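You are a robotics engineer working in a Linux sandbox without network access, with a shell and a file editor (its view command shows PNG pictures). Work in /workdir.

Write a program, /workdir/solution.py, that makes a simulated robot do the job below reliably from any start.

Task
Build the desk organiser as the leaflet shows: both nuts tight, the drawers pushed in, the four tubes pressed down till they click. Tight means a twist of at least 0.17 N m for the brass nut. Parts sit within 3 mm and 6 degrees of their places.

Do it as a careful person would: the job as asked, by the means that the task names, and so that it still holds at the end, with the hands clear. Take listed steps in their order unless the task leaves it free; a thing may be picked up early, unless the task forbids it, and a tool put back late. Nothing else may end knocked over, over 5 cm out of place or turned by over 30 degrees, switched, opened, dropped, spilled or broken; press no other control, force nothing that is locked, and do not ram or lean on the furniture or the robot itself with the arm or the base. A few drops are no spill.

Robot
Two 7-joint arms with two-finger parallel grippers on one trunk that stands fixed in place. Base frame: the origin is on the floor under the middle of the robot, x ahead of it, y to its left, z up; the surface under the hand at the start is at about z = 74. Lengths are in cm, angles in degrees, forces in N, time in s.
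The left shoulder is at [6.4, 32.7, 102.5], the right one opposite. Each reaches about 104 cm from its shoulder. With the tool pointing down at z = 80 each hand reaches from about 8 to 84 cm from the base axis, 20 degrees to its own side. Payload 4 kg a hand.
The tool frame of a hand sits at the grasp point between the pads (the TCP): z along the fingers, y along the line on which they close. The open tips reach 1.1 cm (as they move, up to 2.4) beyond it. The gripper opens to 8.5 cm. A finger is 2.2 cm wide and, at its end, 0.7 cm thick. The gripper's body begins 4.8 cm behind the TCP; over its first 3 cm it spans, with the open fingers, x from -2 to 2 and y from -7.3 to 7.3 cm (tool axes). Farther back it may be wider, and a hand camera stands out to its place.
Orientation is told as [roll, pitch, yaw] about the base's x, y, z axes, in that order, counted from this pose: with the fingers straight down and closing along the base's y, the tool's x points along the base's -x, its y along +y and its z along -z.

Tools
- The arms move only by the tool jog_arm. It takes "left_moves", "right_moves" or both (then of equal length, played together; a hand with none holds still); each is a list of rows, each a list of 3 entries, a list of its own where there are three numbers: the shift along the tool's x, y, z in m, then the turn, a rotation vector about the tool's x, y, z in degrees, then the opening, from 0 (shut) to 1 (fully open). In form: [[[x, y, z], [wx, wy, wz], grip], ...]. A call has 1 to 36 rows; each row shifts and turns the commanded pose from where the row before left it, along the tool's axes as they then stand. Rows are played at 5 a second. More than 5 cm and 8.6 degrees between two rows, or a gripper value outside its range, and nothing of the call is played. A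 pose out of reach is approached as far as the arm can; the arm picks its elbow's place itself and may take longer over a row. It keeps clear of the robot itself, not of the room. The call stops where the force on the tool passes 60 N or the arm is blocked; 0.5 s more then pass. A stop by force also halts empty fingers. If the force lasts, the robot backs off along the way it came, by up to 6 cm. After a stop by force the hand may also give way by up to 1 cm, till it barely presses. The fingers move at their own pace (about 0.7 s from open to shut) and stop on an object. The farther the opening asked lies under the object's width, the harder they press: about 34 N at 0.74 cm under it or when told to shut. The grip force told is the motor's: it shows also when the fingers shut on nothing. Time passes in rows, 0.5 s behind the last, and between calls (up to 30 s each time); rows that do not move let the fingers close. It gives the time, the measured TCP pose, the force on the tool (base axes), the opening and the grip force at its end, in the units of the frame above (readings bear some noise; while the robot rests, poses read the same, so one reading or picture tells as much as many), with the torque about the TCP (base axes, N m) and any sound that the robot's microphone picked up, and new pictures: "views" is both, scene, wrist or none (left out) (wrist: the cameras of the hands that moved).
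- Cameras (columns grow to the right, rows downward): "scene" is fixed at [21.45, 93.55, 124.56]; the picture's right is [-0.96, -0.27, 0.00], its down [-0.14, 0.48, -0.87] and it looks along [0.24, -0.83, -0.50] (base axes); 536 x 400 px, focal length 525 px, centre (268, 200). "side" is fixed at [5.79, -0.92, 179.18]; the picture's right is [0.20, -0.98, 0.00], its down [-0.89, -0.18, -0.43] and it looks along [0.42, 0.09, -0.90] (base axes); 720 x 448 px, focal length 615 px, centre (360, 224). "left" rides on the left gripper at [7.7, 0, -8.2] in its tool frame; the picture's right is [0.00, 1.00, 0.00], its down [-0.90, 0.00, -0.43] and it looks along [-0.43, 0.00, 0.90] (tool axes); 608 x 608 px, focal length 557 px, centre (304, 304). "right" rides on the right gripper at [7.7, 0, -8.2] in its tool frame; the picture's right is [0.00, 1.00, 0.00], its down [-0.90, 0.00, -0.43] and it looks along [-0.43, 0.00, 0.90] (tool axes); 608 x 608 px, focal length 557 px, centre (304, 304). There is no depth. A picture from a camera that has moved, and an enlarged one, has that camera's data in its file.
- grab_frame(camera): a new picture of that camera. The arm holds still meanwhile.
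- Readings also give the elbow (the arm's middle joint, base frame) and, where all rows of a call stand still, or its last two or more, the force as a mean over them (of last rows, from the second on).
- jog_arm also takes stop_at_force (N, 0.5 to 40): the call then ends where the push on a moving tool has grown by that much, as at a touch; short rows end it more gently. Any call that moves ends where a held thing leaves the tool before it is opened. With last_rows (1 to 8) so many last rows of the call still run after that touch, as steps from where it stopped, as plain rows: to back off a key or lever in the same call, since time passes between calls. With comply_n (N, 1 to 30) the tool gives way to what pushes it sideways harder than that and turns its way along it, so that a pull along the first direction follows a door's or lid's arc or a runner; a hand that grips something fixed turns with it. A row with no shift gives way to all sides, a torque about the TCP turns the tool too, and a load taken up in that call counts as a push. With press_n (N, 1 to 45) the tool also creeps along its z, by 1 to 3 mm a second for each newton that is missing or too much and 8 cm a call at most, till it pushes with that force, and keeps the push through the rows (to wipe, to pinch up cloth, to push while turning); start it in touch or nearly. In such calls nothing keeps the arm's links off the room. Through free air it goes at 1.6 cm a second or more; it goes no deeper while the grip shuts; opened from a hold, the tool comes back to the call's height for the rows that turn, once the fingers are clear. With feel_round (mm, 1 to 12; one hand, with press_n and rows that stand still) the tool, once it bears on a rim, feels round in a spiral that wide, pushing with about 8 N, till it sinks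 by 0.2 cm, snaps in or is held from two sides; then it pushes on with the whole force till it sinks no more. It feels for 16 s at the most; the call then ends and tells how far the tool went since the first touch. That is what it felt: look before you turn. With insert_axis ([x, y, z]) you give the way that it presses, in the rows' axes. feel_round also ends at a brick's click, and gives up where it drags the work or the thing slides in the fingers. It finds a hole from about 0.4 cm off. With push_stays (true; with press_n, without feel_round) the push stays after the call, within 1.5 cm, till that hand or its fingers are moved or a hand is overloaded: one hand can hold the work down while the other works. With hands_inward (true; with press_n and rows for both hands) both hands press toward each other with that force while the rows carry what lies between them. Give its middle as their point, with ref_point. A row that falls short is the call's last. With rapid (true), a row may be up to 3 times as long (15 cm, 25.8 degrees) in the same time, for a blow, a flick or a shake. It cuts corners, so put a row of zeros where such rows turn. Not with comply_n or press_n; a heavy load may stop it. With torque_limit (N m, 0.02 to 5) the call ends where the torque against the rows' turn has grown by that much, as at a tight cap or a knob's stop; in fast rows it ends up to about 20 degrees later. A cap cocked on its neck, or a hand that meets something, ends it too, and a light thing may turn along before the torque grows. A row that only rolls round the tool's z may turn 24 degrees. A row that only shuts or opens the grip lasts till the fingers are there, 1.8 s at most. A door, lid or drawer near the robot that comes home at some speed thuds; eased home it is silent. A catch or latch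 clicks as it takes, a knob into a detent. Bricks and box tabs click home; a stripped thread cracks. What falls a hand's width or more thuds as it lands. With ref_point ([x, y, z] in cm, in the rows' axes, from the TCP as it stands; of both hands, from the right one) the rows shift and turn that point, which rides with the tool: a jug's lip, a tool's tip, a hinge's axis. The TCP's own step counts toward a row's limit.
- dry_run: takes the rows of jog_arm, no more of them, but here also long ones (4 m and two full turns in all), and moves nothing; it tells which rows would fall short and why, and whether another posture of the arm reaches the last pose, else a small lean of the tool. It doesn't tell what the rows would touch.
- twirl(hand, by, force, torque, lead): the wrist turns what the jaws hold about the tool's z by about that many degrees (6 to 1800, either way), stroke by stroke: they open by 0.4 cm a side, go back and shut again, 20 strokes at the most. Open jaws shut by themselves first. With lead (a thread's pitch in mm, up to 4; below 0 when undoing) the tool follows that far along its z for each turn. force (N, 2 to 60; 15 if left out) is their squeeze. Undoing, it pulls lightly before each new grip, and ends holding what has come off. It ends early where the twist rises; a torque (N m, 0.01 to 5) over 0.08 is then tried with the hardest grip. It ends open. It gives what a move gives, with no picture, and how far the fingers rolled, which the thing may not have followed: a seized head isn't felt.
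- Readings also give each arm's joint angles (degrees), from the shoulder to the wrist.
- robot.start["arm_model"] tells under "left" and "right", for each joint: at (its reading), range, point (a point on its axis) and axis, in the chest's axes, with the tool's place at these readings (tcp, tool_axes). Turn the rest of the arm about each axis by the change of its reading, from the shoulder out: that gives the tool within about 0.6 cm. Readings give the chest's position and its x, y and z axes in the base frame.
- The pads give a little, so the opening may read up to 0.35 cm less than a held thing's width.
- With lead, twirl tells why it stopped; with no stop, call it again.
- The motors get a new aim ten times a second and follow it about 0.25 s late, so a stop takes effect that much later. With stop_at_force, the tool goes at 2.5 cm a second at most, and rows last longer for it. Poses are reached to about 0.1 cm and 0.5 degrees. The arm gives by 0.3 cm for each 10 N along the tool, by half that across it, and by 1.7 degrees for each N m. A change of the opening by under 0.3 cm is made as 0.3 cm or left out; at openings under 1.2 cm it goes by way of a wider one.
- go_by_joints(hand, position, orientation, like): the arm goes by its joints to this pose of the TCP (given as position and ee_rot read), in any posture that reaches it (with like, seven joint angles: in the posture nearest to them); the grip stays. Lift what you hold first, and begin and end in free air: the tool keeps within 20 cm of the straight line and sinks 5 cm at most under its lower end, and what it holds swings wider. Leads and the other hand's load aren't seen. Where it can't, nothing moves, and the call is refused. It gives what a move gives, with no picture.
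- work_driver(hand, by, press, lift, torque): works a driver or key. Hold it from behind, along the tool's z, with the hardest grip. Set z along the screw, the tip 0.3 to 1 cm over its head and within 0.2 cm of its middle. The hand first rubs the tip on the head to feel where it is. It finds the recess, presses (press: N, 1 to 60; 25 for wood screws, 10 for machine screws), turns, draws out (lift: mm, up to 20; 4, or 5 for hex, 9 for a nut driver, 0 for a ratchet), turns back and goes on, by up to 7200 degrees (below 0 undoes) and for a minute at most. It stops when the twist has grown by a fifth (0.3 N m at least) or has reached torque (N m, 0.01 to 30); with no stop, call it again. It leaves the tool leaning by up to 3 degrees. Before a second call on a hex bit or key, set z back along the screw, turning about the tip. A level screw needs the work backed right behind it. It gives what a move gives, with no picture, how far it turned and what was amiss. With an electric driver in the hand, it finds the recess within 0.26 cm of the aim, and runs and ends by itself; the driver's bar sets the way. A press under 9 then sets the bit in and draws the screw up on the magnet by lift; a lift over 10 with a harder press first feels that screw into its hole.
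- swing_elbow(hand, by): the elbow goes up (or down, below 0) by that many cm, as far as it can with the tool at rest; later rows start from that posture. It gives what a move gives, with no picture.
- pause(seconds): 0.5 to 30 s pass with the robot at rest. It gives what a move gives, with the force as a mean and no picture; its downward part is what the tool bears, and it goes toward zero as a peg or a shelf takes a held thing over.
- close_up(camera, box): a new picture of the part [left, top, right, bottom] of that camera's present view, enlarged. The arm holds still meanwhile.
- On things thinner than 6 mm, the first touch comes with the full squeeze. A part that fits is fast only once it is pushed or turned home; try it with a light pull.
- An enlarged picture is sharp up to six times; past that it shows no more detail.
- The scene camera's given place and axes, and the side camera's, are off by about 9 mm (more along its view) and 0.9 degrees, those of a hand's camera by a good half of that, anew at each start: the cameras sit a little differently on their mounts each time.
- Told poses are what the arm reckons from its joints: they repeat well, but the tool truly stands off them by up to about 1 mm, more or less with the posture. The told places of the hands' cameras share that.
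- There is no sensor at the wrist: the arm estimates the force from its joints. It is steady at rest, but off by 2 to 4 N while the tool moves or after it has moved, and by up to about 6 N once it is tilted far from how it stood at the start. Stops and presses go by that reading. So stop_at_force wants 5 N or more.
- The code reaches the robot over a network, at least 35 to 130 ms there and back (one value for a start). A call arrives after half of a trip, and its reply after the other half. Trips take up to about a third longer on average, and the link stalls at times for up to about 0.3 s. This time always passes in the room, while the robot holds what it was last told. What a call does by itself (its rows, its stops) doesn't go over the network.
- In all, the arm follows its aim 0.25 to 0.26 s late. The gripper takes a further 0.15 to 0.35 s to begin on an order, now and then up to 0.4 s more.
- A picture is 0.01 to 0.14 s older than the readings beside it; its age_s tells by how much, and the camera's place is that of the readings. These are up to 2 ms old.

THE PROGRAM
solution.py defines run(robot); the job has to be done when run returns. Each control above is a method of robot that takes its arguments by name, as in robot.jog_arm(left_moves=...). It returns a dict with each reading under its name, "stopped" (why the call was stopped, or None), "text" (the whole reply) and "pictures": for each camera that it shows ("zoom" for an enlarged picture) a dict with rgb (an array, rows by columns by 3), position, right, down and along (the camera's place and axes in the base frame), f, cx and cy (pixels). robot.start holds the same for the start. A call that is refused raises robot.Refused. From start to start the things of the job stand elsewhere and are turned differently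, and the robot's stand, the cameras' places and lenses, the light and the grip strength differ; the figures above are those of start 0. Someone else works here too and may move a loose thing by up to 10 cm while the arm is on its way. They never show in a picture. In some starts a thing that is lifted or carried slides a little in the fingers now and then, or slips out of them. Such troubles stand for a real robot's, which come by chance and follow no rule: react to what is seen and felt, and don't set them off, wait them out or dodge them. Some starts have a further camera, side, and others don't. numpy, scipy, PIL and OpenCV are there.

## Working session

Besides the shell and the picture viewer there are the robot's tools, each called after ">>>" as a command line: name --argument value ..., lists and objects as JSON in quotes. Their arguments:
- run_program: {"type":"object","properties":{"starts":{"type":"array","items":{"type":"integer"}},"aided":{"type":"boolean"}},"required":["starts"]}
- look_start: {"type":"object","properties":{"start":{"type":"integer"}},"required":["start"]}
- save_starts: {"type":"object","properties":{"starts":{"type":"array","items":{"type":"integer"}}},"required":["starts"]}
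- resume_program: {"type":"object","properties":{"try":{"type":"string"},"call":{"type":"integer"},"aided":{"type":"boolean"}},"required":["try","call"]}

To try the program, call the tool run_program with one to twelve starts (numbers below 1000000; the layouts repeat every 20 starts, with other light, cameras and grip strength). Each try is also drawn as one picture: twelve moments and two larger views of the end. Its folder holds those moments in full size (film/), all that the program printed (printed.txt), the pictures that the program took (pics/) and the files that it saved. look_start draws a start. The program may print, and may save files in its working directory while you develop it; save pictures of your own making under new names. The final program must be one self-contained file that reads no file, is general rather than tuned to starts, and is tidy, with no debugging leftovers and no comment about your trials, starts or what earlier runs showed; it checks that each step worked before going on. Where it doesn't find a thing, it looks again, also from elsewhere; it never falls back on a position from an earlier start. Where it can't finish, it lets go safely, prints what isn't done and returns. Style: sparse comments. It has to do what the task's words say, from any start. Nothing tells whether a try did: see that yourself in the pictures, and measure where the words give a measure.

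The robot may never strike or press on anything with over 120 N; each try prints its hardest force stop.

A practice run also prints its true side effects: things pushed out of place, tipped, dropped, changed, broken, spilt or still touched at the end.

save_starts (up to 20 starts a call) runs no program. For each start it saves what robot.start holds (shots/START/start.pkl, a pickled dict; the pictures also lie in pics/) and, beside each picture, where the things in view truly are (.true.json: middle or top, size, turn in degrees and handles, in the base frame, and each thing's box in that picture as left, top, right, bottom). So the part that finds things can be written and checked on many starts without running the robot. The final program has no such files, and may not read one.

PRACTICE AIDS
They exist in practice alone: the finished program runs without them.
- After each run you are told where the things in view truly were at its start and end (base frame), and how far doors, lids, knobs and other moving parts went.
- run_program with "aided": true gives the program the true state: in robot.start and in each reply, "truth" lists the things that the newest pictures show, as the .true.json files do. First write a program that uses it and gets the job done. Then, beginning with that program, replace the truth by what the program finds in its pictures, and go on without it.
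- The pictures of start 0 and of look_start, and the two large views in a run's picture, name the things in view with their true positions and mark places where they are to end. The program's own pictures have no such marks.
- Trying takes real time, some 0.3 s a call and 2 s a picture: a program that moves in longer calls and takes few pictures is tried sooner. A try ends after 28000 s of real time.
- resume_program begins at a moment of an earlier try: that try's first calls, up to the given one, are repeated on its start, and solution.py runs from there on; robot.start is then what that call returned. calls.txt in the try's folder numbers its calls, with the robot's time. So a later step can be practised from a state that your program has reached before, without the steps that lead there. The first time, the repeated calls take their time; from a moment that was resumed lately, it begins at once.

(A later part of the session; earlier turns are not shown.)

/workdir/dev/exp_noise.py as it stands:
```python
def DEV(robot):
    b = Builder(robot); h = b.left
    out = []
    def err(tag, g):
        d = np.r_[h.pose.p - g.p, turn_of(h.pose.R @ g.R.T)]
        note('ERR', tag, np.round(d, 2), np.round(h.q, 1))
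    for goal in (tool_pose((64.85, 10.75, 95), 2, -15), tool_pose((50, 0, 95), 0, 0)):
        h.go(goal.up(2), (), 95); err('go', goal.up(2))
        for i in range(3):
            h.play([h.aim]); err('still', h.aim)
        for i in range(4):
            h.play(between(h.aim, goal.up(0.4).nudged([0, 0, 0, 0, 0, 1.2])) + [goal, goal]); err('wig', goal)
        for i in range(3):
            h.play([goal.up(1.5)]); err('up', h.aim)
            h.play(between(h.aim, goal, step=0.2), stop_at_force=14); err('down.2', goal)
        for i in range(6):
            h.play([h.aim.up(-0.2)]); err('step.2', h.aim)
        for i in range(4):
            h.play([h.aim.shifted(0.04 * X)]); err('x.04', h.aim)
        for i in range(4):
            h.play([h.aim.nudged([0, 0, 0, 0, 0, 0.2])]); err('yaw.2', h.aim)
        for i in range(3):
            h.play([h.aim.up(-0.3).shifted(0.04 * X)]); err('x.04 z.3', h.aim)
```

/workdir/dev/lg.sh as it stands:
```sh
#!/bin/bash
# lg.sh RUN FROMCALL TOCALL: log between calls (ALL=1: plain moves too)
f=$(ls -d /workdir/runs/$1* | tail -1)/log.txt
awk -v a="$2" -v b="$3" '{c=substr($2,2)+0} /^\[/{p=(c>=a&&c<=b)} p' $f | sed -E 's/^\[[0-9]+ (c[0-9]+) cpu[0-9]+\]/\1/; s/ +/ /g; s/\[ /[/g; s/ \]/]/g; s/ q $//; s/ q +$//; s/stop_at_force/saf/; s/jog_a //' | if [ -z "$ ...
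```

```bash
cd /workdir && for r in 017_start126 017_start141 017_start142 017_start107 016_start123 016_start124; do echo "#### $r"; awk '/=== JOB deck/{p=1} /=== JOB left nut/{p=0} p' runs/$r/log.txt | sed -E 's/^\[[0-9]+ (c[0-9]+) cpu[0-9]+\]/\1/; s/ +/ /g; s/\[ /[/g; s/ \]/]/g; s/stop_at_force/saf/; s/jog_a //' | awk '/PLACE/{p=1} p' | grep -v "look\b" | grep -v "FIT.*base.*s0\.[0-7]" | cut -c1-190 | head -24; done
```

```text
#### 017_start126
c129 PLACE right tool [52.27 -8.53 86.77] yaw -7 tilt 0 pt [0. 0. 5.6] w 0.6 cost 0.00
c131 r 10 [56.17 -9.06 92.94] [0.1 -0.5 -7.] F [0.4 0.8 -1.1] w 0.6 31.5 q [8 43 -35 72 24 71 130] 
c132 FIT 37 held deck [27] [56.16 -9.04 85.63] y-7.1 t0.1 q0.97 s0.98 c0.95 n340 d[-0.02 0. 0.01 -0.02 0.16 -0.07]
c132 in tool [0.01 0.01 1.71] [0.04 0.62 -0.] [0.98, 0.99, 0.99, 0.47, 0.57]
c132 FIT 38 base organiser [27] [52.27 -8.49 74.03] y-6.9 t0.0 q0.93 s0.94 c0.96 n349 d[-0. 0.05 0.05 0.05 -0.02 0.13]
c132 goal [52.26 -8.5 86.84]
c133 r 3 [52.22 -8.51 89.89] [0.3 -0.8 -7.] F [-1. 1.4 -3.6] w 0.6 31.8 q 
c134 r 3 [52.25 -8.52 89.04] [0.1 -0.3 -7.1] F [0. 0.1 -2.9] w 0.6 32.0 q 
c135 r 3 [52.24 -8.43 89.04] [-0.1 -0.8 -6.5] F [1.1 0. -1.7] w 0.6 32.0 q 
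c136 r 3 [52.35 -8.52 89.05] [-0.1 -0.8 -7.3] F [0.3 1.9 -4.7] w 0.6 31.9 q 
c137 ! r 13 {'saf': 14} [52.34 -8.55 87.59] [0.3 -0.8 -7.1] F [-0.6 0.6 -1.] w 0.6 32.0 q [8 42 -34 85 26 60 124] ['stopped in row 13 (right hand): FORCE']
c138 ! r 7 {'saf': 17} [52.31 -8.59 87.42] [0. -0.7 -7.] F [-0.9 0.8 -2.] w 0.6 31.6 q ['stopped in row 7 (right hand): FORCE']
c139 ! r 8 {'press_n': 14, 'feel_round': 3, 'insert_axis': [0.012217000835247167, -0.0, 0.9999253696604519]} [51.72 -8.35 86.83] [-0.4 -0.8 -8.3] F [-0.8 -0.4 4.8] w 0.6 31.6 q ['the right t
c140 r 1 [51.72 -8.35 86.83] [-0.3 -0.9 -8.1] F [-0.7 2.8 -1.7] w 3.0 0.0 q 
c141 r 3 [51.56 -8.24 92.94] [-0.3 -0.8 -9.] F [-0.5 0.9 -2.4] w 3.0 0.0 q 
c142 r 2 [51.61 -8.34 93.3] [-0.3 -0.8 -8.5] F [1. 1.7 -0.8] w 3.0 0.0 q 
c143 FIT 40 base organiser [28] [51.74 -8.39 74.01] y-8.0 t0.0 q0.97 s0.97 c0.98 n687 d[0.06 0.03 -0.01 -0. -0.01 0.45]
c143 FIT 45 fit deck [28] [51.73 -8.39 79.53] y-8.0 t0.1 q0.99 s0.99 c0.98 n535 d[-0. 0. 0.01 0.02 0.08 0.]
c143 off deck [-0. 0. 0.01] [0.02 0.08 0.]
#### 017_start141
c126 PLACE left tool [60.45 -0.64 86.82] yaw -2 tilt 0 pt [0. 0. 5.6] w 0.6 cost 0.01
c128 l 10 [64.46 -0.71 92.95] [-0.1 -0.4 -1.8] F [0.9 -0.2 -2.3] w 0.59 25.0 q [22 62 -38 32 33 92 142] 
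c129 FIT 37 held deck [27] [64.51 -0.71 85.62] y-1.8 t0.1 q0.97 s0.98 c0.97 n318 d[-0. 0.01 0.02 0.13 -0.02 -0.03]
c129 in tool [-0.02 -0. 1.74] [-0.04 0.31 0.05] [0.98, 0.98, 0.98, 0.45, 0.78]
c129 FIT 38 base organiser [27] [60.45 -0.59 74.] y-1.7 t0.0 q0.86 s0.88 c0.97 n258 d[-0.01 0.05 -0.03 0.03 -0.01 -0.01]
c129 goal [60.42 -0.59 86.83]
c130 l 3 [60.36 -0.56 89.9] [0. -0.3 -1.8] F [1.6 -0.9 -2.2] w 0.59 25.7 q 
c131 l 3 [60.45 -0.64 89.02] [0. -0.3 -1.5] F [1. 0. -0.2] w 0.59 25.8 q 
c132 ! l 13 {'saf': 14} [60.5 -0.59 87.67] [-0.4 -0.3 -1.5] F [0.1 -0.4 1.1] w 0.59 25.1 q [18 58 -38 53 32 77 134] ['stopped in row 13 (left hand): FORCE']
c133 ! l 7 {'saf': 17} [60.48 -0.61 87.51] [-0.1 -0.6 -1.5] F [0.2 -0.5 -1.6] w 0.59 24.9 q ['stopped in row 7 (left hand): FORCE']
c134 ! l 8 {'press_n': 14, 'feel_round': 3, 'insert_axis': [0.010471784116245789, 0.0017452326684366168, 0.9999436463623114]} [60.38 -0.34 86.88] [-0.3 -0.4 -2.5] F [-5.2 -5. 7.5] w 0.59 25.
c135 l 1 [60.37 -0.36 86.89] [-0.3 -0.6 -2.3] F [1.3 -1. -0.6] w 3.01 0.0 q 
c136 l 3 [60.62 0.15 92.77] [0.2 -0.4 -2.] F [0.9 -1. -1.6] w 3.01 0.2 q 
c137 l 2 [60.4 -0.29 93.37] [-0.2 -0.1 -2.5] F [0.2 0. -1.5] w 3.01 0.0 q 
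c138 FIT 39 base organiser [28] [60.38 -0.43 74.05] y-2.1 t0.0 q0.93 s0.94 c0.98 n640 d[-0.07 0.16 0.06 -0.06 0. -0.4]
c138 FIT 40 fit deck [28] [60.38 -0.42 79.56] y-2.1 t0.1 q0.94 s0.95 c0.98 n509 d[-0. 0. 0.01 -0.04 -0. -0.03]
c138 off deck [-0. 0. 0.01] [-0.04 -0. -0.03]
#### 017_start142
c131 PLACE left tool [66.04 1.02 86.72] yaw 0 tilt 15 pt [0. 0. 5.6] w 0.6 cost 0.27
c133 l 10 [69.88 1.16 92.88] [-0.1 -15. 0.1] F [0.3 -2.4 -3.3] w 0.6 27.8 q [23 54 -20 47 26 69 140] 
c134 FIT 39 held deck [28] [70.39 1.16 85.64] y0.2 t0.1 q0.98 s0.99 c0.97 n355 d[-0.01 0.01 0.01 0.05 0.01 0.11]
c134 in tool [-0.07 0.01 1.72] [-0.03 -0. 0.03] [0.99, 0.99, 0.99, 0.99, 0.46]
c134 FIT 40 base organiser [28] [66.54 0.99 74.03] y0.4 t0.0 q0.87 s0.90 c0.98 n125 d[0.06 -0.02 0.04 0.01 0. 0.23]
c134 goal [66.03 0.99 86.78]
c135 l 3 [66.04 0.87 89.86] [-0.3 -15. 0.6] F [0.4 -1.4 -0.4] w 0.6 27.9 q 
c136 l 3 [66.02 1.1 88.82] [0.1 -15. 0.2] F [-1.2 -2.7 -2.7] w 0.6 28.2 q 
c137 l 3 [66.05 0.92 89.] [0.2 -14.9 0.3] F [0.3 -2.1 -3.3] w 0.6 27.4 q 
c138 l 3 [66.07 1.05 88.93] [-0.3 -15. 0.6] F [0.8 -3.5 -2.8] w 0.6 28.2 q 
c139 ! l 13 {'saf': 14} [66.07 1.02 87.49] [-0.5 -15. 0.6] F [-1.6 -0.8 -0.5] w 0.6 28.0 q [23 51 -19 63 28 57 133] ['stopped in row 13 (left hand): FORCE']
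c140 ! l 7 {'saf': 17} [66.05 1.17 87.21] [-1.1 -15.5 0.8] F [-5.9 3.8 10.6] w 0.6 28.4 q 
c141 l 1 [66.05 1.09 87.33] [-0.6 -15.2 0.6] F [-2.7 -0.9 0.8] w 0.6 28.3 q 
c142 ! l 8 {'press_n': 14, 'feel_round': 3, 'insert_axis': [0.2586985411848119, 0.0008277196442798739, 0.9659577525280485]} [65.58 0.94 86.75] [1. -14.3 0.5] F [3.9 -2.6 6.5] w 0.63 28.5 q [
c143 l 1 [65.58 0.96 86.74] [0.5 -14.2 0.3] F [1.8 -3.3 -0.5] w 3.0 0.0 q 
c144 l 3 [63.76 0.8 92.42] [1.9 -13.9 0.9] F [0.3 -2.2 -0.6] w 3.0 0.0 q 
c145 l 2 [64.04 0.8 93.1] [1.1 -14. 0.2] F [2.5 -2.5 -1.4] w 3.0 0.0 q 
c146 FIT 42 base organiser [29] [66.1 0.98 74.03] y0.3 t0.0 q0.93 s0.94 c0.98 n642 d[-0.04 -0.02 -0.01 -0.02 -0.02 -0.11]
c146 FIT 47 fit deck [29] [66.09 0.98 79.54] y0.3 t0.1 q0.98 s0.99 c0.98 n524 d[-0.01 0. 0.01 -0.02 0.06 -0.]
c146 off deck [-0.01 0. 0.01] [-0.02 0.06 -0.]
#### 017_start107
c134 PLACE right tool [60.82 -2.33 86.81] yaw -0 tilt 0 pt [0. 0. 5.6] w 0.6 cost 0.00
c136 r 10 [64.68 -2.3 93.06] [0. 0. -0.2] F [1.8 1.7 -3.3] w 0.61 41.8 q [17 60 -39 37 33 90 140] 
c137 FIT 39 held deck [28] [64.76 -2.29 85.69] y-0.2 t0.1 q0.98 s0.99 c0.97 n344 d[-0. 0.01 0. 0.05 0.11 0.03]
c137 in tool [-0.09 0. 1.77] [0. 0.07 -0.02] [0.99, 0.99, 0.99, 0.37, 0.99]
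c137 FIT 40 base organiser [28] [60.76 -2.43 74.] y-0.4 t0.0 q0.86 s0.87 c0.98 n342 d[-0.05 -0.09 -0.02 0.03 -0. -0.09]
c137 goal [60.67 -2.43 86.88]
c138 r 3 [60.63 -2.39 90.11] [0.1 -0.1 -0.2] F [0.1 1.6 -1.3] w 0.61 41.7 q 
c139 r 3 [60.6 -2.42 89.] [0. 0.1 -0.7] F [0.7 0.5 -1.9] w 0.61 41.6 q 
c140 r 3 [60.74 -2.5 89.05] [0.1 -0.4 -0.2] F [0.3 0.4 -2.] w 0.61 41.9 q 
c141 r 3 [60.59 -2.35 89.12] [0. 0.2 -0.2] F [0.3 0.2 -0.8] w 0.61 41.5 q 
c142 ! r 13 {'saf': 14} [60.67 -2.38 86.89] [0. 0. -0.3] F [-0.8 -0.3 2.1] w 0.61 41.7 q [14 57 -39 57 33 75 133] 
c143 r 1 [60.67 -2.39 86.89] [0. 0. -0.3] F [0.3 0.4 -0.7] w 3.0 0.1 q 
c144 r 3 [60.62 -2.38 93.15] [0. 0. -0.2] F [1. 0.9 -1.3] w 3.0 0.1 q 
c145 FIT 41 base organiser [29] [60.75 -2.4 74.01] y-0.2 t0.0 q0.94 s0.94 c0.98 n690 d[-0.01 0.03 0.01 -0.02 0. 0.15]
c145 FIT 42 fit deck [29] [60.75 -2.4 79.52] y-0.2 t0.2 q0.97 s0.98 c0.98 n535 d[-0. 0. 0.01 0.01 0.14 0.01]
c145 off deck [-0. 0. 0.01] [0.01 0.14 0.01]
#### 016_start123
c125 PLACE left tool [61.4 0.97 86.75] yaw 0 tilt 0 pt [0. 0. 5.6] w 0.6 cost 0.00
c127 l 10 [65.26 0.95 92.88] [0. 0. 0.1] F [-1. -0.1 -1.2] w 0.59 38.0 q [20 62 -38 32 33 92 141] 
c128 FIT 37 held deck [27] [65.33 0.93 85.53] y0.1 t0.1 q0.98 s0.99 c0.95 n309 d[0. -0.02 0.01 -0.06 -0.08 0.]
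c128 in tool [-0.06 -0.01 1.76] [-0.02 0.05 -0.02] [0.99, 0.99, 0.99, 0.5, 0.88]
c128 FIT 38 base organiser [27] [61.41 0.96 73.95] y0.1 t0.0 q0.90 s0.92 c0.94 n227 d[0.01 -0. -0.01 -0.01 0.01 0.08]
c128 goal [61.35 0.98 86.81]
c129 l 3 [61.31 1. 90.04] [-0.2 -0.2 0.1] F [-0.4 0. -0.2] w 0.59 37.7 q 
c130 l 3 [61.28 0.94 88.85] [0. 0. -0.1] F [-2. -0.8 -1.1] w 0.59 38.1 q 
c131 l 3 [61.37 1.04 89.01] [0. 0.1 0.] F [-1.5 -0.4 -0.9] w 0.59 37.7 q 
c132 l 3 [61.37 0.95 88.98] [0. 0.1 0.2] F [-1.6 -0.3 -1.5] w 0.59 37.5 q 
c133 ! l 13 {'saf': 14} [61.4 0.94 86.81] [0. 0. 0.1] F [-3.8 1.2 2.9] w 0.59 38.1 q [16 59 -38 52 33 77 134] 
c134 l 1 [61.4 0.94 86.82] [0. 0. 0.1] F [-2.5 0.7 0.4] w 3.01 0.0 q 
c135 l 3 [61.36 0.92 93.04] [0. 0. 0.1] F [-0.1 0.2 0.9] w 3.01 0.1 q 
c136 FIT 39 base organiser [28] [61.47 0.92 73.95] y0.1 t0.0 q0.96 s0.96 c0.98 n623 d[0.06 -0.04 0. 0.02 0.01 0.04]
c136 FIT 40 fit deck [28] [61.47 0.92 79.45] y0.1 t0.0 q0.98 s0.99 c0.98 n493 d[0. -0. -0. 0.01 0. 0.01]
c136 off deck [0. -0. -0.] [0.01 0. 0.01]
#### 016_start124
c125 PLACE left tool [56.21 12.38 86.74] yaw -4 tilt 0 pt [0. 0. 5.6] w 0.6 cost 0.00
c127 l 10 [60.26 12.24 92.88] [-0.1 0.5 -3.1] F [1.2 -1.2 -2.9] w 0.61 37.5 q [0 50 -47 64 34 79 141] 
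c128 FIT 37 held deck [27] [60.21 12.23 85.53] y-3.1 t0.2 q0.98 s0.99 c0.97 n330 d[-0.03 -0. 0.03 0.02 -0.09 -0.03]
c128 in tool [0.02 -0. 1.75] [-0.04 -0.31 0.04] [0.99, 0.99, 0.99, 0.58, 0.46]
c128 FIT 38 base organiser [27] [56.19 12.42 73.95] y-3.6 t0.0 q0.94 s0.95 c0.98 n285 d[-0.01 0.03 -0. -0. -0.02 -0.03]
c128 goal [56.22 12.42 86.8]
c129 l 3 [56.22 12.41 89.84] [-0.1 0.6 -3.4] F [-0.1 -1.2 -2.9] w 0.61 37.7 q 
c130 l 3 [56.3 12.42 89.05] [0.1 0.1 -3.6] F [0.3 -0.9 -1.4] w 0.61 38.2 q 
c131 l 3 [56.21 12.4 88.94] [-0.1 0.5 -3.6] F [0.3 -0.7 -1.9] w 0.61 38.1 q 
c132 l 3 [56.22 12.51 89.03] [-0.1 0.4 -3.6] F [-0.1 -0.3 -1.3] w 0.61 37.6 q 
c133 ! l 13 {'saf': 14} [56.21 12.39 86.86] [0. 0.2 -3.6] F [-0.6 -0.1 3.1] w 0.61 38.5 q [-1 50 -46 79 36 66 135] 
c134 l 1 [56.22 12.39 86.86] [0. 0.2 -3.6] F [0.1 -0.6 -0.3] w 3.01 0.1 q 
c135 l 3 [56.2 12.52 93.12] [-0.1 0.2 -3.6] F [0.5 -0.4 -1.5] w 3.01 0.0 q 
c136 FIT 39 base organiser [28] [56.18 12.41 74.] y-3.6 t0.0 q0.98 s0.98 c0.98 n667 d[-0.01 -0.01 0.05 0.01 -0.03 0.01]
c136 FIT 40 fit deck [28] [56.17 12.41 79.52] y-3.6 t0.0 q0.97 s0.98 c0.98 n529 d[-0.01 0. 0.02 0.02 0.01 -0.01]
c136 off deck [-0.01 0. 0.02] [0.02 0.01 -0.01]
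```

```bash
cd /workdir && for r in 017_start141 017_start107 016_start123 016_start124 017_start126 016_start106; do echo "#### $r"; grep -n "feel_round" runs/$r/log.txt | cut -d: -f1 | while read n; do sed -n "$((n-7)),$((n+1))p" runs/$r/log.txt | sed -E 's/^\[[0-9]+ (c[0-9]+) cpu[0-9]+\]/\1/; s/ +/ /g; s/\[ /[/g; s/ \]/]/g; s/stop_at_force/saf/; s/jog_a //; s/\{.press_n.*\} /FEEL /; s/q \[[-0-9 ]*\]//' | cut -c1-200; echo; done; done 2>&1 | awk 'BEGIN{RS="\n\n"} !/86\.8[0-9]\]/{print; print ""}' | head -90
```

```text
c153 goal [62.91 11.42 83.32]
c154 l 2 [62.9 11.47 85.45] [0.1 -0.8 12.9] F [0.5 -0.2 -0.3] w 2.45 25.8 q 
c155 l 3 [62.93 11.41 84.53] [0.1 -0.8 12.5] F [1.5 -0.7 -0.1] w 2.45 26.1 q 
c156 l 3 [62.88 11.39 84.7] [-0.1 -0.6 13.2] F [0.2 -0.7 -0.9] w 2.45 25.8 q 
c157 l 3 [62.93 11.42 84.56] [-0.1 -0.6 12.7] F [1.5 -1.3 0.2] w 2.45 26.0 q 
c158 ! l 8 {'saf': 6} [62.93 11.41 84.37] [-0.1 -0.6 12.7] F [1.1 -0.7 1.1] w 2.45 25.2 q ['stopped in row 5 (left hand): FORCE']
c159 ! l 8 {'saf': 9} [63. 11.41 84.27] [-0.1 -0.6 12.7] F [1.3 -0.6 0.5] w 2.42 26.3 q ['stopped in row 5 (left hand): FORCE']
c160 ! l 8 FEEL [62.56 11.36 83.77] [0.2 -1.4 12.9] F [2.5 -1.5 0.8] w 2.42 26.3 q ['the left tool went since the first touch: [-0.35, -0.01, -0.41]', 'stopped in row 8 (left hand): it sank and bears 
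c161 ! twirl l 0 {'by': 360, 'force': 20, 'torque': 0.06, 'lead': 0.8} [62.56 11.38 83.75] [0.2 1.3 -167.5] F [0.6 0.1 0.6] w 3.74 0.0  ['fingers rolled: 360.0', 'strokes: 3']

#### 017_start107
c546 l 2 [60.76 -5.14 87.95] [-0.2 -0.2 -0.1] F [1.9 0.1 -1.7] w 0.61 41.4 q 
c547 l 3 [60.83 -5.08 86.96] [-0.2 0.2 0.] F [-0.4 -0.5 -1.6] w 0.61 41.4 q 
c548 l 3 [60.86 -5.08 87.06] [-0.2 0.1 0.] F [-1.8 -1.4 -1.9] w 0.61 41.6 q 
c549 ! l 8 {'saf': 14} [60.86 -5.1 86.29] [-0.2 0.1 -0.1] F [-2.8 1.9 10.9] w 0.61 41.6 q 
c550 l 1 [60.86 -5.1 86.29] [-0.2 0.1 0.] F [-0.3 0.1 0.5] w 0.61 41.5 q 
c551 ! l 5 {'saf': 17} [60.87 -5.12 86.29] [-0.2 0.1 -0.1] F [-3.6 2.4 13.6] w 0.61 41.8 q 
c552 l 1 [60.87 -5.13 86.29] [-0.2 0.1 -0.1] F [-0.3 0.2 0.5] w 0.61 42.0 q 
c553 ! l 8 FEEL [60.66 -4.91 86.36] [-1.1 -1.5 0.5] F [0.5 -0.8 0.9] w 0.61 41.7 q ['the left tool went since the first touch: [-0.2, 0.2, 0.07]', 'stopped in row 8 (left hand): it sank and bears agai
c553 PRINT inner cheek: the cheek does not go into its place

#### 016_start123
c372 r 2 [58.94 3.92 88.11] [0.3 -0.2 -45.1] F [0.3 -1.3 0.1] w 3.01 38.8 q 
c373 r 3 [58.92 3.91 87.23] [0.2 -0.1 -45.6] F [0.2 -0.9 0.8] w 3.01 39.3 q 
c374 r 3 [58.87 3.88 87.33] [-0.2 0. -45.1] F [0.3 0.2 -0.6] w 3.01 38.5 q 
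c375 r 3 [58.9 4.03 87.27] [0.3 -0.2 -45.4] F [1. -1.9 -1.3] w 3.01 39.0 q 
c376 ! r 8 {'saf': 14} [58.93 3.99 86.74] [0.3 -0.2 -45.4] F [-0.2 -2.1 0.4] w 3.01 38.8 q ['stopped in row 8 (right hand): FORCE']
c377 ! r 6 {'saf': 17} [58.94 3.97 86.73] [0.5 0. -45.4] F [-4.6 -4.6 15.4] w 3.01 38.5 q 
c378 r 1 [58.93 3.96 86.71] [0.3 -0.2 -45.4] F [0.2 -1.8 0.4] w 3.01 38.8 q 
c379 ! r 8 FEEL [58.95 3.88 86.18] [0.1 -0.2 -45.2] F [-0.2 -2.2 0.6] w 3.01 38.9 q ['the right tool went since the first touch: [0.04, -0.07, -0.53]', 'stopped in row 8 (right hand): it sank and bear
c380 ! r 10 {'saf': 30} [58.93 3.91 86.05] [0.1 -0.3 -45.3] F [-5.6 -6.9 19.9] w 3.01 38.4  ['heard: snap']

c516 FIT 140 base organiser [94] [61.57 0.91 73.95] y-0.2 t0.0 q0.86 s0.88 c0.89 n600 d[-0.01 0.02 -0. 0.01 0.01 -0.02]
c516 goal [61.49 -4.68 84.19]
c517 l 2 [61.48 -4.72 86.16] [0.1 -0.2 0.1] F [-2. 0.9 1.] w 0.59 38.0 q 
c518 l 3 [61.46 -4.65 85.41] [0.1 -0.2 -0.7] F [-2.1 1. 0.3] w 0.59 38.0 q 
c519 l 3 [61.51 -4.7 85.39] [0.1 -0.1 -0.1] F [-1.9 0.2 0.2] w 0.59 37.5 q 
c520 ! l 8 {'saf': 14} [61.5 -4.69 85.18] [0.1 -0.5 -0.2] F [-2.3 0.1 0.8] w 0.59 37.3 q ['stopped in row 8 (left hand): FORCE']
c521 ! l 8 {'saf': 17} [61.52 -4.68 85.19] [-0.1 -0.1 -0.1] F [-2.6 -0.1 0.9] w 0.59 38.3 q ['stopped in row 8 (left hand): FORCE']
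c522 ! l 8 FEEL [61.3 -4.52 85.15] [-0.2 0.1 -0.6] F [-7.4 0.9 7.8] w 0.59 38.3 q ['the left tool went since the first touch: [-0.22, 0.17, 0.0]']
c522 PRINT outer cheek: the cheek does not go into its place

#### 016_start106
```

```bash
cd /workdir && for r in 017_start142 017_start126 016_start117 017_start137; do echo "#### $r"; grep -n "slipped" runs/$r/log.txt | cut -d: -f1 | while read n; do sed -n "$((n-24)),$((n))p" runs/$r/log.txt | sed -E 's/^\[([0-9]+) (c[0-9]+) cpu[0-9]+\]/\1 \2/; s/ +/ /g; s/\[ /[/g; s/ \]/]/g; s/stop_at_force/saf/; s/jog_a //; s/q \[[-0-9 ]*\]//' | grep -v "look\b" | cut -c1-170 | tail -14; echo; done; done 2>&1
```

```text
#### 017_start142
457 c186 l 2 [68.1 12.89 86.85] [-0.6 0.4 -155.7] F [1.1 -0.5 -0.6] w 3.72 0.0 q 
457 c186 === JOB right nut
457 c186 PICK nut left tool [48.84 36.96 78.08] yaw 0 tilt 0 pt [0. 0. 0.9] w 2.45 cost 0.05
466 c188 l 26 [48.77 36.84 84.54] [-0.1 0. 0.1] F [0.6 -1.5 -0.8] w 3.72 0.0  
466 c189 FIT 58 refit nut [36] [48.83 37.01 75.29] y0.0 t0.0 q0.81 s0.86 c0.87 n151 d[0. 0.05 0.03 -0.02 -0.04 0.]
467 c190 l 2 [48.75 36.83 81.11] [-0.1 0. 0.1] F [-0.7 -1.5 0.2] w 3.72 0.1 q 
467 c191 FIT 59 refit nut [36, 37] [48.83 37. 75.29] y0.0 t0.0 q0.76 s0.80 c0.86 n307 d[-0. -0.01 0. -0. -0. 0.]
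468 c192 l 1 [48.9 37.02 80.77] [-0.1 -0.1 0.1] F [-0.4 -2.7 0.] w 3.72 0.1 q 
469 c193 ! l 6 {'saf': 8} [48.81 37.05 78.11] [-0.1 0. 0.1] F [-0.8 -1.9 -1.7] w 3.72 0.2 q 
470 c194 l 1 [48.81 37.05 78.12] [-0.1 -0.1 0.1] F [-0.8 -1.8 -1.6] w 2.49 28.8 q 
472 c195 l 3 [48.86 37.07 79.68] [-0.1 0. 0.1] F [0.8 -2.2 -0.6] w 2.49 28.8 q 
472 c195 SETDOWN left tool [49.97 0.99 76.81] yaw -0 tilt 0 pt [0. 0. 0.9] w 2.45 cost 0.00
474 c197 ! l 18 [49.83 7.98 92.18] [0.2 0. 0.2] F [-0.5 -2.3 -0.9] w 0.0 20.6  ['heard: thud', 'stopped in row 11 (left hand): the held thing left the tool; the commanded
474 c197 PRINT right nut: the nut slipped out of the fingers

#### 017_start126
501 c196 l 1 [50.21 32.29 94.55] [0.1 14.8 -49.7] F [-0.2 -0.8 -1.3] w 3.75 0.0 q 
504 c197 l 8 [37.8 28.31 107.92] [0.2 14.8 -49.7] F [-0.5 -0.8 -1.6] w 3.75 0.1 q 
514 c198 go_by l 0 [40.11 18.31 108.04] [-0.1 39.8 91.] F [-0.5 0.6 -1.2] w 3.75 0.1  
517 c200 l 11 [50.27 38. 81.62] [0.2 40.2 90.8] F [-0.1 0.7 -1.3] w 3.75 0.0  
517 c201 FIT 57 refit nut [37] [50.37 31.49 75.22] y-84.2 t90.0 q0.54 s0.93 c0.53 n172 d[-0.09 -0.01 -0.04 0.25 -0.05 0.]
518 c202 l 2 [50.33 35.92 78.99] [-0.1 39.7 91.1] F [-0.3 1.9 0.] w 3.75 0.2 q 
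518 c203 FIT 58 refit nut [37, 38] [50.37 31.51 75.23] y-56.0 t90.0 q0.62 s0.90 c0.62 n315 d[0. -0. 0.02 -0.11 -0.01 0.]
519 c204 l 1 [50.31 35.68 78.67] [-0.1 39.7 91.1] F [-0.1 2.1 -0.9] w 3.75 0.1 q 
521 c205 ! l 6 {'saf': 8} [50.36 34.04 76.68] [-0.1 39.7 91.1] F [-0.6 1.9 -1.2] w 3.75 0.1 q 
522 c206 l 1 [50.36 34.05 76.69] [-0.1 39.7 91.1] F [-0.3 2. -1.] w 2.49 33.0 q 
523 c207 l 3 [50.35 34.01 78.25] [-0.1 39.7 91.1] F [-1. 0.9 -2.2] w 2.49 33.0 q 
523 c207 SETDOWN left tool [33.48 -5.8 76.44] yaw 15 tilt 50 pt [0. 0. 0.9] w 2.45 cost 5.35
529 c209 ! l 26 [33.53 -5.76 83.66] [0.3 -50.2 14.8] F [-0.6 0.3 -1.] w 0.0 26.2  ['heard: thud', 'stopped in row 24 (left hand): the held thing left the tool; the comman
529 c209 PRINT right nut: the nut slipped out of the fingers

#### 016_start117
788 c279 r 22 [37.92 -10.19 80.] [6.1 55.9 -54.9] F [0. -3.6 1.] w 3.8 0.1  
788 c280 FIT 119 refit nut [49] [34.64 -3.97 75.55] y-60.1 t177.2 q0.75 s0.77 c0.89 n187 d[-0.14 -0.07 -0.16 -1.51 -1.67 0.]
788 c280 FIT 120 find nut [49] [34.62 -3.9 75.33] y-0.1 t178.0 q0.80 s0.83 c0.88 n181 
789 c281 r 2 [36.61 -7.42 78.06] [3.5 57.8 -57.1] F [-0.7 -4.9 1.4] w 3.8 0.2 q 
789 c282 FIT 121 refit nut [49, 50] [34.57 -3.75 75.07] y-60.1 t180.0 q0.58 s0.61 c0.86 n361 d[-0.24 -0.04 0.47 -1.64 -2.33 0.01]
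789 c282 FIT 122 refit nut [50] [34.65 -3.92 75.57] y-60.1 t178.6 q0.69 s0.79 c0.79 n180 d[-0.04 -0.04 -0.02 -0.53 -1.49 -0.]
789 c282 FIT 123 find nut [50] [34.63 -3.85 75.36] y-0.1 t177.2 q0.73 s0.78 c0.85 n181 
792 c283 r 1 [36.53 -7.19 77.79] [2.2 59. -58.2] F [-1.2 -5.2 0.8] w 3.8 0.1 q 
794 c284 ! r 6 {'saf': 8} [35.38 -5.22 76.47] [2.2 59.1 -58.2] F [-1.3 -4.3 0.7] w 3.8 0.0 q 
795 c285 r 1 [35.38 -5.22 76.45] [2.2 59. -58.2] F [-1.5 -4.2 0.7] w 2.45 30.5 q 
796 c286 r 3 [35.47 -5.28 78.02] [2.2 59. -58.2] F [-0.9 -4.4 0.7] w 2.45 30.8 q 
796 c286 SETDOWN right tool [34.93 -3.19 76.41] yaw -90 tilt 30 pt [0. 0. 0.9] w 2.45 cost 3.41
801 c288 ! r 23 [34.97 -3.22 85.92] [0.2 -30.3 -90.1] F [0.8 2. 0.7] w 0.0 24.1  ['heard: thud', 'stopped in row 20 (right hand): the held thing left the tool; the comman
801 c288 PRINT right nut: the nut slipped out of the fingers

#### 017_start137
```

```bash
cd /workdir && for r in runs/01[5-7]_start* runs/01[0-4]_start*; do n=$(grep -c "PICK" $r/log.txt 2>/dev/null); [ "$n" -gt 2 ] 2>/dev/null || continue; echo "## $r picks $n"; grep -E "SLID|slipped" $r/log.txt | sed -E 's/^\[([0-9]+) (c[0-9]+) cpu[0-9]+\]/\1 \2/; s/ +/ /g; s/FIT [0-9]+ //; s/\[[0-9]+\] \[[^]]*\] y[-0-9.]* t[0-9.]* q[0-9.]*//' | cut -c1-140; done; grep -i -E "slid|slip" runs/017_start142/printed.txt runs/017_start142/calls.txt | head
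```

```text
## runs/015_start101 picks 14
264 c150 SLID nut  s0.97 c0.93 n128 d[-0.25 -0.02 0.23 -0.05 1.91 0.09]
451 c188 SLID nut  s0.94 c0.95 n132 d[-0.13 -0.01 0.18 -0.13 1.36 0.01]
1135 c452 SLID pink  s0.92 c0.81 n135 d[ 0.82 0.02 -0.11 0.25 -6.02 0.02]
1186 c476 SLID pink  s0.93 c0.89 n136 d[ 0.74 -0. -0.17 0.01 -5.02 0.11]
1229 c499 SLID pink  s0.97 c0.87 n129 d[ 0.82 -0. -0.08 -0.04 -5.59 0.1 ]
## runs/015_start102 picks 12
172 c79 SLID wall  s0.94 c0.93 n151 d[-0.01 0.02 -0.71 0.02 -1.35 -0.14]
493 c214 SLID nut  s0.98 c0.93 n132 d[ 0.16 -0.03 0.27 -0.06 -1.33 0.06]
1126 c449 SLID green  s0.94 c0.85 n109 d[ 0.13 -0. -0.01 0.37 -0.05 -0. ]
1163 c478 SLID green  s0.95 c0.88 n109 d[ 0.38 -0.01 -0.07 0.25 -8.57 0.03]
1196 c500 SLID green  s0.96 c0.86 n113 d[ 0.45 -0.02 0.09 -0.25 -4.56 0.1 ]
1231 c523 SLID green  s0.94 c0.88 n120 d[ 0.27 -0.01 0.01 -0.22 -3.63 -0.01]
## runs/015_start104 picks 5
296 c153 SLID nut  s0.97 c0.85 n131 d[-0.19 -0.01 0.2 0.05 1.43 -0.03]
## runs/016_start106 picks 9
200 c107 SLID wall  s0.93 c0.92 n160 d[ 0.07 -0.01 -0.45 -0. 0.62 -0.08]
## runs/016_start117 picks 14
196 c84 SLID wall  s0.90 c0.91 n157 d[ 0. -0. -0.83 0.01 0.74 -0.01]
228 c100 SLID wall  s0.90 c0.85 n154 d[-0.07 -0.01 -0.32 -0.08 0.55 0.02]
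801 c288 PRINT right nut: the nut slipped out of the fingers
1372 c453 SLID drawer  s0.91 c0.94 n285 d[ 0.03 -0.1 0.3 -0.03 -0.19 -0.13]
## runs/016_start123 picks 17
1161 c491 SLID cheek  s0.98 c0.82 n115 d[ 0.02 -0.02 -0.6 -0.09 -0.2 0.02]
1231 c533 SLID cheek  s0.97 c0.95 n202 d[-0.04 -0. -1.06 -0.02 -0.2 0.11]
## runs/016_start124 picks 17
## runs/017_start105 picks 4
## runs/017_start107 picks 19
154 c67 SLID wall  s0.96 c0.92 n160 d[-0.02 -0.02 -0.32 -0.2 0.6 0.01]
1215 c500 SLID pink  s0.81 c0.85 n127 d[ 0.16 0.02 0.07 0.36 -5.96 0.12]
1319 c559 SLID cheek  s0.86 c0.79 n138 d[ 0.36 -0.02 -0.6 -0.42 -3.63 0.14]
1325 c564 SLID cheek  s0.93 c0.97 n192 d[-0.37 0. 0.16 -0.15 3.33 -0.02]
## runs/017_start126 picks 11
529 c209 PRINT right nut: the nut slipped out of the fingers
957 c391 SLID nut  s0.92 c0.88 n134 d[ 0.13 -0.01 0.04 0.07 -7.51 -0.06]
## runs/017_start141 picks 17
## runs/017_start142 picks 6
174 c86 SLID wall  s0.90 c0.94 n171 d[-0. -0. -0.38 0.03 0.23 0.03]
474 c197 PRINT right nut: the nut slipped out of the fingers
## runs/011_start0 picks 3
## runs/014_start0 picks 10
```

```bash
cd /workdir && W=200 dev/lg.sh 017_start126 209 420 | grep -v "FIT.* base" | head -90
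```

```text
c209 ! l 26 [33.53 -5.76 83.66] [0.3 -50.2 14.8] F [-0.6 0.3 -1.] w 0.0 26.2 q [67 50 -26 105 74 76 25] ['heard: thud', 'stopped in row 24 (left hand): the held thing left the tool; the commanded pose
c209 PRINT right nut: the nut slipped out of the fingers
c210 ! pause l 0 {'seconds': 0.5} [33.53 -5.76 83.65] [0.3 -50.1 14.8] F [-0.6 0.1 -0.9] w 0.0 27.0 q [67 50 -26 105 74 76 25] 
c211 ! pause r 0 {'seconds': 0.5} [30.03 -46. 105.93] [0.1 0. -8.3] F [-0.3 -1.2 -0.5] w 3.0 0.1 q [56 -20 64 110 18 80 175] 
c217 go_by r 0 [36.92 -25.48 107.99] [-0.1 15. -10.] F [0. 0.8 -1.2] w 8.52 0.0 q [-36 22 -65 88 11 94 141] 
c223 FIT 59 find nut [39, 40] [37.78 -13.76 73.74] y0.0 t1.8 q0.80 s0.81 c0.91 n301 
c223 PICK nut right tool [37.7 -13.78 76.56] yaw 15 tilt 2 pt [0. 0. 0.9] w 2.45 cost 1.73
c226 go_by r 0 [40.4 -25.82 108.05] [-0.1 -1.9 15.1] F [0. 1.4 -1.8] w 3.75 0.0 q [-48 16 -75 94 -164 -80 -14] 
c229 FIT 60 refit nut [41] [37.62 -13.85 73.98] y-165.0 t0.0 q0.81 s0.83 c0.92 n150 d[0.18 0.05 0.25 -0.1 -1.81 0.]
c231 FIT 61 refit nut [41, 42] [37.61 -13.85 73.98] y-165.0 t0.0 q0.28 s0.55 c0.48 n305 d[0. -0. -0. 0. 0. 0.]
c231 FIT 62 refit nut [42] [37.63 -13.96 73.98] y-165.0 t0.0 q0.01 s0.33 c0.03 n155 d[0.01 0.11 0. -0. 0. 0.]
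c231 FIT 63 find nut [42] [40.46 -10.64 74.47] y-73.6 t96.6 q0.51 s0.71 c0.71 n43 
c231 PRINT right nut: the nut lies otherwise than it seemed
c232 ! pause l 0 {'seconds': 0.5} [29.97 45.99 106.03] [-0.1 -0.1 14.9] F [-1. -0.5 -0.5] w 0.0 26.7 q [47 -15 61 110 13 78 175] 
c233 ! pause r 0 {'seconds': 0.5} [37.6 -14.02 79.71] [-0.2 0.2 15.] F [2. 2.5 -0.5] w 3.75 0.0 q [1 40 -44 119 -135 -39 -60] 
c241 FIT 64 find nut [43, 44] [41.11 -9.67 73.64] y-0.0 t5.3 q0.79 s0.80 c0.95 n269 
c241 PICK nut right tool [40.86 -9.76 76.46] yaw 15 tilt 5 pt [0. 0. 0.9] w 2.45 cost 2.94
c245 FIT 65 refit nut [45] [40.78 -9.79 73.98] y-164.9 t0.0 q0.83 s0.85 c0.93 n156 d[0.31 0.03 0.37 0.46 -5.33 0.]
c247 FIT 66 refit nut [45, 46] [40.78 -9.8 73.98] y-164.9 t0.0 q0.80 s0.81 c0.95 n311 d[-0. 0.01 -0. -0. -0. 0.01]
c249 ! r 6 {'saf': 8} [40.72 -9.76 76.93] [0.4 -0.1 15.1] F [-0.3 1. -0.2] w 3.75 0.1
c251 PLACE right tool [52.08 -20.45 83.22] yaw 7 tilt 0 pt [0. 0. 0.9] w 2.45 cost 0.00
c254 FIT 67 held nut [47] [51.98 -20.48 83.29] y-172.7 t0.6 q0.78 s0.81 c0.93 n128 d[0.01 -0. -0.02 -0.08 -0.72 -0.04]
c254 in tool [-0.04 0. 2.08] [-0.08 0.85 -0.] [0.81, 0.79, 0.84, 0.73, 0.61]
c254 goal [52.04 -20.42 83.4]
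c259 ! r 8 {'saf': 6} [52.06 -20.48 84.21] [-0.2 -0.9 7.2] F [-0.5 -0.2 -0.3] w 2.49 32.9 q ['stopped in row 5 (right hand): FORCE']
c260 ! r 7 {'saf': 9} [52.17 -20.46 84.07] [-0.2 -1.2 7.1] F [0.5 0.3 -2.1] w 2.49 32.9 q ['stopped in row 6 (right hand): FORCE']
c261 ! twirl r 0 {'by': 360, 'force': 20, 'torque': 0.06, 'lead': 0.8} [52.17 -20.42 83.96] [-0.7 -0.7 47.] F [1.3 0.9 0.9] w 1.2 32.9 q [-18 50 -57 97 -132 -60 -9] ['fingers rolled: 140.0', 'strokes:
c263 PRINT right nut: the fingers lost the nut
c264 ! pause l 0 {'seconds': 0.5} [29.97 45.99 106.03] [-0.1 -0.1 14.9] F [-1. -1. -0.9] w 0.0 26.9 q [47 -15 61 110 13 78 175] 
c265 ! pause r 0 {'seconds': 0.5} [52.12 -20.46 87.5] [-0.6 -0.7 47.] F [1.3 -0.7 -2.4] w 3.72 0.2 q [-19 47 -59 94 -135 -64 -6] 
c270 FIT 70 fit nut [48] [51.82 -20.38 80.59] y-7.8 t0.1 q0.79 s0.81 c0.91 n160 d[-0.25 -0.02 -0.15 -0.02 0.13 -0.]
c270 off right nut [-0.25 -0.02 0.2] [-0.02 0.13 -0.]
c274 FIT 72 fit nut [49] [51.95 -20.38 80.87] y-7.8 t0.4 q0.45 s0.52 c0.81 n150 d[-0.14 0.03 0.03 -0.3 -0.28 0.]
c274 off right nut [-0.14 0.03 0.44] [-0.3 -0.28 0.]
c274 PRINT right nut: the nut is not on its rod
c275 ! pause l 0 {'seconds': 0.5} [29.97 45.99 106.03] [-0.1 -0.1 14.9] F [-0.8 -0.1 -0.9] w 0.0 27.4 q [47 -15 61 110 13 78 175] 
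c276 ! pause r 0 {'seconds': 0.5} [52.07 -20.38 87.1] [0.1 -0.1 7.4] F [-1.5 1.5 -0.9] w 3.75 0.0 q [-14 44 -50 94 -142 -60 -40] 
c284 FIT 73 find nut [50, 51] [52.11 -20.4 80.06] y0.0 t2.8 q0.84 s0.85 c0.94 n313 
c284 PICK nut right tool [52.25 -20.45 82.88] yaw -15 tilt 3 pt [0. 0. 0.9] w 2.45 cost 2.71
c288 FIT 74 refit nut [52] [52.05 -20.38 80.42] y165.0 t0.0 q0.78 s0.80 c0.91 n150 d[0.09 -0. 0.36 0.32 2.82 0.]
c290 FIT 75 refit nut [52, 53] [52.11 -20.4 80.2] y165.0 t0.3 q0.77 s0.78 c0.92 n305 d[-0.06 0. -0.22 0.23 -0.19 0.]
c290 FIT 76 find nut [53] [52.15 -20.42 81.89] y0.0 t178.1 q0.80 s0.84 c0.88 n180 
c292 ! r 6 {'saf': 8} [52.14 -20.35 83.02] [-0.4 0.2 -15.2] F [0.5 2.7 -0.1] w 3.81 0.0
c294 PLACE right tool [52.08 -20.42 83.25] yaw -8 tilt 0 pt [0. 0. 0.9] w 2.45 cost 0.00
c297 FIT 77 held nut [54] [52.02 -20.45 83.31] y171.7 t0.4 q0.81 s0.84 c0.94 n129 d[0.04 -0. -0.02 -0.02 -0.61 -0.04]
c297 in tool [0.04 0. 1.95] [-0.01 0.64 -0.] [0.84, 0.74, 0.75, 0.73, 0.68]
c297 goal [52.11 -20.43 83.29]
c302 ! r 8 {'saf': 6} [52.12 -20.42 83.06] [0. -0.7 -7.7] F [1.2 -0.1 0.4] w 2.49 32.8
c303 ! twirl r 0 {'by': 360, 'force': 20, 'torque': 0.06, 'lead': 0.8} [52.16 -20.48 83.14] [-0.5 -0.3 -7.8] F [1.1 1.7 -3.2] w 3.81 0.1 q [-9 44 -41 96 -144 -53 -53] ['fingers rolled: 360.0', 'stroke
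c306 FIT 80 fit nut [55] [51.95 -20.46 80.72] y-7.9 t0.1 q0.59 s0.62 c0.87 n156 d[-0.14 -0.08 -0.05 0. -0.15 0.]
c306 off right nut [-0.14 -0.08 0.3] [0. -0.15 0.]
c309 FIT 82 fit nut [56] [51.92 -20.47 80.74] y-7.8 t0.3 q0.48 s0.50 c0.90 n153 d[-0.17 -0.11 -0.06 -0.24 0.17 0.]
c309 off right nut [-0.17 -0.11 0.31] [-0.24 0.17 0.]
c309 PRINT right nut: the nut is not on its rod
c310 ! pause l 0 {'seconds': 0.5} [29.97 45.99 106.03] [-0.1 -0.1 14.9] F [-0.6 0.1 -0.2] w 0.0 27.1 q [47 -15 61 110 13 78 175] 
c311 ! pause r 0 {'seconds': 0.5} [52.09 -20.4 87.05] [-0.1 -0.2 7.] F [0.9 2. -0.6] w 3.81 0.0 q [-13 42 -47 94 -145 -59 -38] 
c319 FIT 83 find nut [57, 58] [52.02 -20.48 80.18] y0.0 t5.5 q0.81 s0.82 c0.94 n313 
c319 PICK nut right tool [52.23 -20.32 82.99] yaw 30 tilt 6 pt [0. 0. 0.9] w 2.45 cost 2.43
c323 FIT 84 refit nut [59] [52.06 -20.53 80.42] y30.2 t0.0 q0.81 s0.83 c0.94 n150 d[-0.01 -0.06 0.24 0.71 -5.48 -0.]
c325 FIT 85 refit nut [59, 60] [52.12 -20.49 80.13] y30.2 t0.4 q0.77 s0.79 c0.94 n305 d[0.08 0. -0.28 0.35 -0.2 0.]
c325 FIT 86 find nut [60] [51.99 -20.56 80.34] y-0.1 t2.6 q0.82 s0.85 c0.92 n156 
c327 ! r 6 {'saf': 8} [52.09 -20.55 82.98] [0.2 0. 30.2] F [-0.2 1.1 -0.6] w 3.72 0.0
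c329 PLACE right tool [52.1 -20.39 83.25] yaw 22 tilt 0 pt [0. 0. 0.9] w 2.45 cost 0.03
c332 FIT 87 held nut [61] [52.05 -20.35 83.42] y22.2 t0.3 q0.83 s0.86 c0.95 n130 d[-0.03 0.02 -0.01 0.01 0.42 -0.07]
c332 in tool [0.03 0.02 1.97] [0.06 0.38 -0.] [0.86, 0.8, 0.69, 0.84, 0.71]
c332 goal [52.12 -20.4 83.31]
c337 ! r 8 {'saf': 6} [52.13 -20.45 83.03] [0. -0.5 22.3] F [0.5 1.5 2.] w 2.49 32.4
c338 ! twirl r 0 {'by': 360, 'force': 20, 'torque': 0.06, 'lead': 0.8} [52.17 -20.37 83.04] [0.1 -0.5 22.2] F [-0.5 -0.2 1.5] w 3.75 0.1 q [-14 47 -49 97 -138 -55 -28] ['fingers rolled: 360.0', 'strok
c340 FIT 90 fit nut [62] [52.08 -20.39 80.7] y-7.8 t0.1 q0.51 s0.57 c0.83 n156 d[-0.02 -0. -0.08 0.1 0.09 0.]
c340 off right nut [-0.02 -0. 0.27] [0.1 0.09 0.]
c343 FIT 92 fit nut [63] [52.1 -20.35 80.76] y-7.8 t0.3 q0.53 s0.63 c0.77 n150 d[0.01 0.01 -0.03 0.08 -0.29 -0.]
c343 off right nut [0.01 0.01 0.34] [0.08 -0.29 -0.]
c347 ! r 5 {'saf': 8} [52.05 -20.33 83.56] [0. 0. 6.9] F [0.7 1.4 0.1] w 3.75 0.1
c348 ! twirl r 0 {'by': 720, 'force': 20, 'torque': 0.06, 'lead': 0.8} [52.08 -20.32 83.93] [-0.2 -0.2 6.4] F [0.1 2.5 0.2] w 1.92 0.1 q [-12 45 -45 96 -142 -55 -41] ['fingers rolled: 720.0', 'strokes
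c353 FIT 94 fit nut [64] [52.08 -20.32 80.57] y-7.9 t0.4 q0.48 s0.55 c0.81 n153 d[-0.02 0.04 -0.07 -0.24 -0.23 0.]
c353 off right nut [-0.02 0.04 0.14] [-0.24 -0.23 0.]
c357 ! r 4 {'saf': 8} [52.01 -20.49 83.48] [-0.2 -0.1 7.4] F [0.1 0.1 -1.8] w 3.72 0.1
c358 ! twirl r 0 {'by': 696.0, 'force': 20, 'torque': 0.06, 'lead': 0.8} [52.11 -20.37 83.52] [-0.3 0.4 30.8] F [-0.5 1.1 0.5] w 3.72 0.0 q [-14 48 -51 96 -137 -58 -21] ['fingers rolled: 696.0', 'stro
c362 FIT 96 fit nut [65] [52.14 -20.38 80.48] y-7.8 t0.3 q0.46 s0.51 c0.84 n153 d[0.02 0. 0.01 0.24 0.04 0.]
c362 off right nut [0.02 0. 0.07] [0.24 0.04 0.]
c362 PRINT right nut: the nut is not on its rod
c363 ! pause l 0 {'seconds': 0.5} [29.97 45.99 106.03] [-0.1 -0.1 14.9] F [-0.9 0.4 -0.4] w 0.0 25.9 q [47 -15 61 110 14 78 175] 
c364 ! pause r 0 {'seconds': 0.5} [52.07 -20.39 86.77] [0. 0.1 7.] F [-0.3 0.3 -0.8] w 3.72 0.0 q [-13 43 -47 94 -144 -59 -38] 
c372 FIT 97 find nut [66, 67] [51.98 -20.38 81.89] y-0.0 t178.7 q0.87 s0.88 c0.93 n368 
c378 FIT 98 find nut [68, 69] [52.19 -20.28 80.13] y0.2 t8.3 q0.80 s0.81 c0.94 n266 
c378 PICK nut right tool [51.87 -20.54 82.93] yaw 30 tilt 8 pt [0. 0. 0.9] w 2.45 cost 3.09
c382 FIT 99 refit nut [70] [52.13 -20.32 80.06] y-149.6 t7.9 q0.70 s0.72 c0.91 n150 d[0.08 0.01 -0.06 -0.05 -0.38 -0.01]
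c382 FIT 100 refit nut [70] [52.13 -20.32 80.06] y-149.6 t7.9 q0.70 s0.72 c0.91 n150 d[0.08 0.01 -0.06 -0.05 -0.38 -0.01]
c382 FIT 101 find nut [70] [51.93 -20.5 80.25] y0.0 t0.8 q0.80 s0.82 c0.91 n160 
c384 FIT 102 refit nut [70, 71] [52.12 -20.35 80.04] y-149.6 t7.3 q0.71 s0.72 c0.92 n283 d[0.02 0.02 -0.02 0.27 -0.56 0.01]
```

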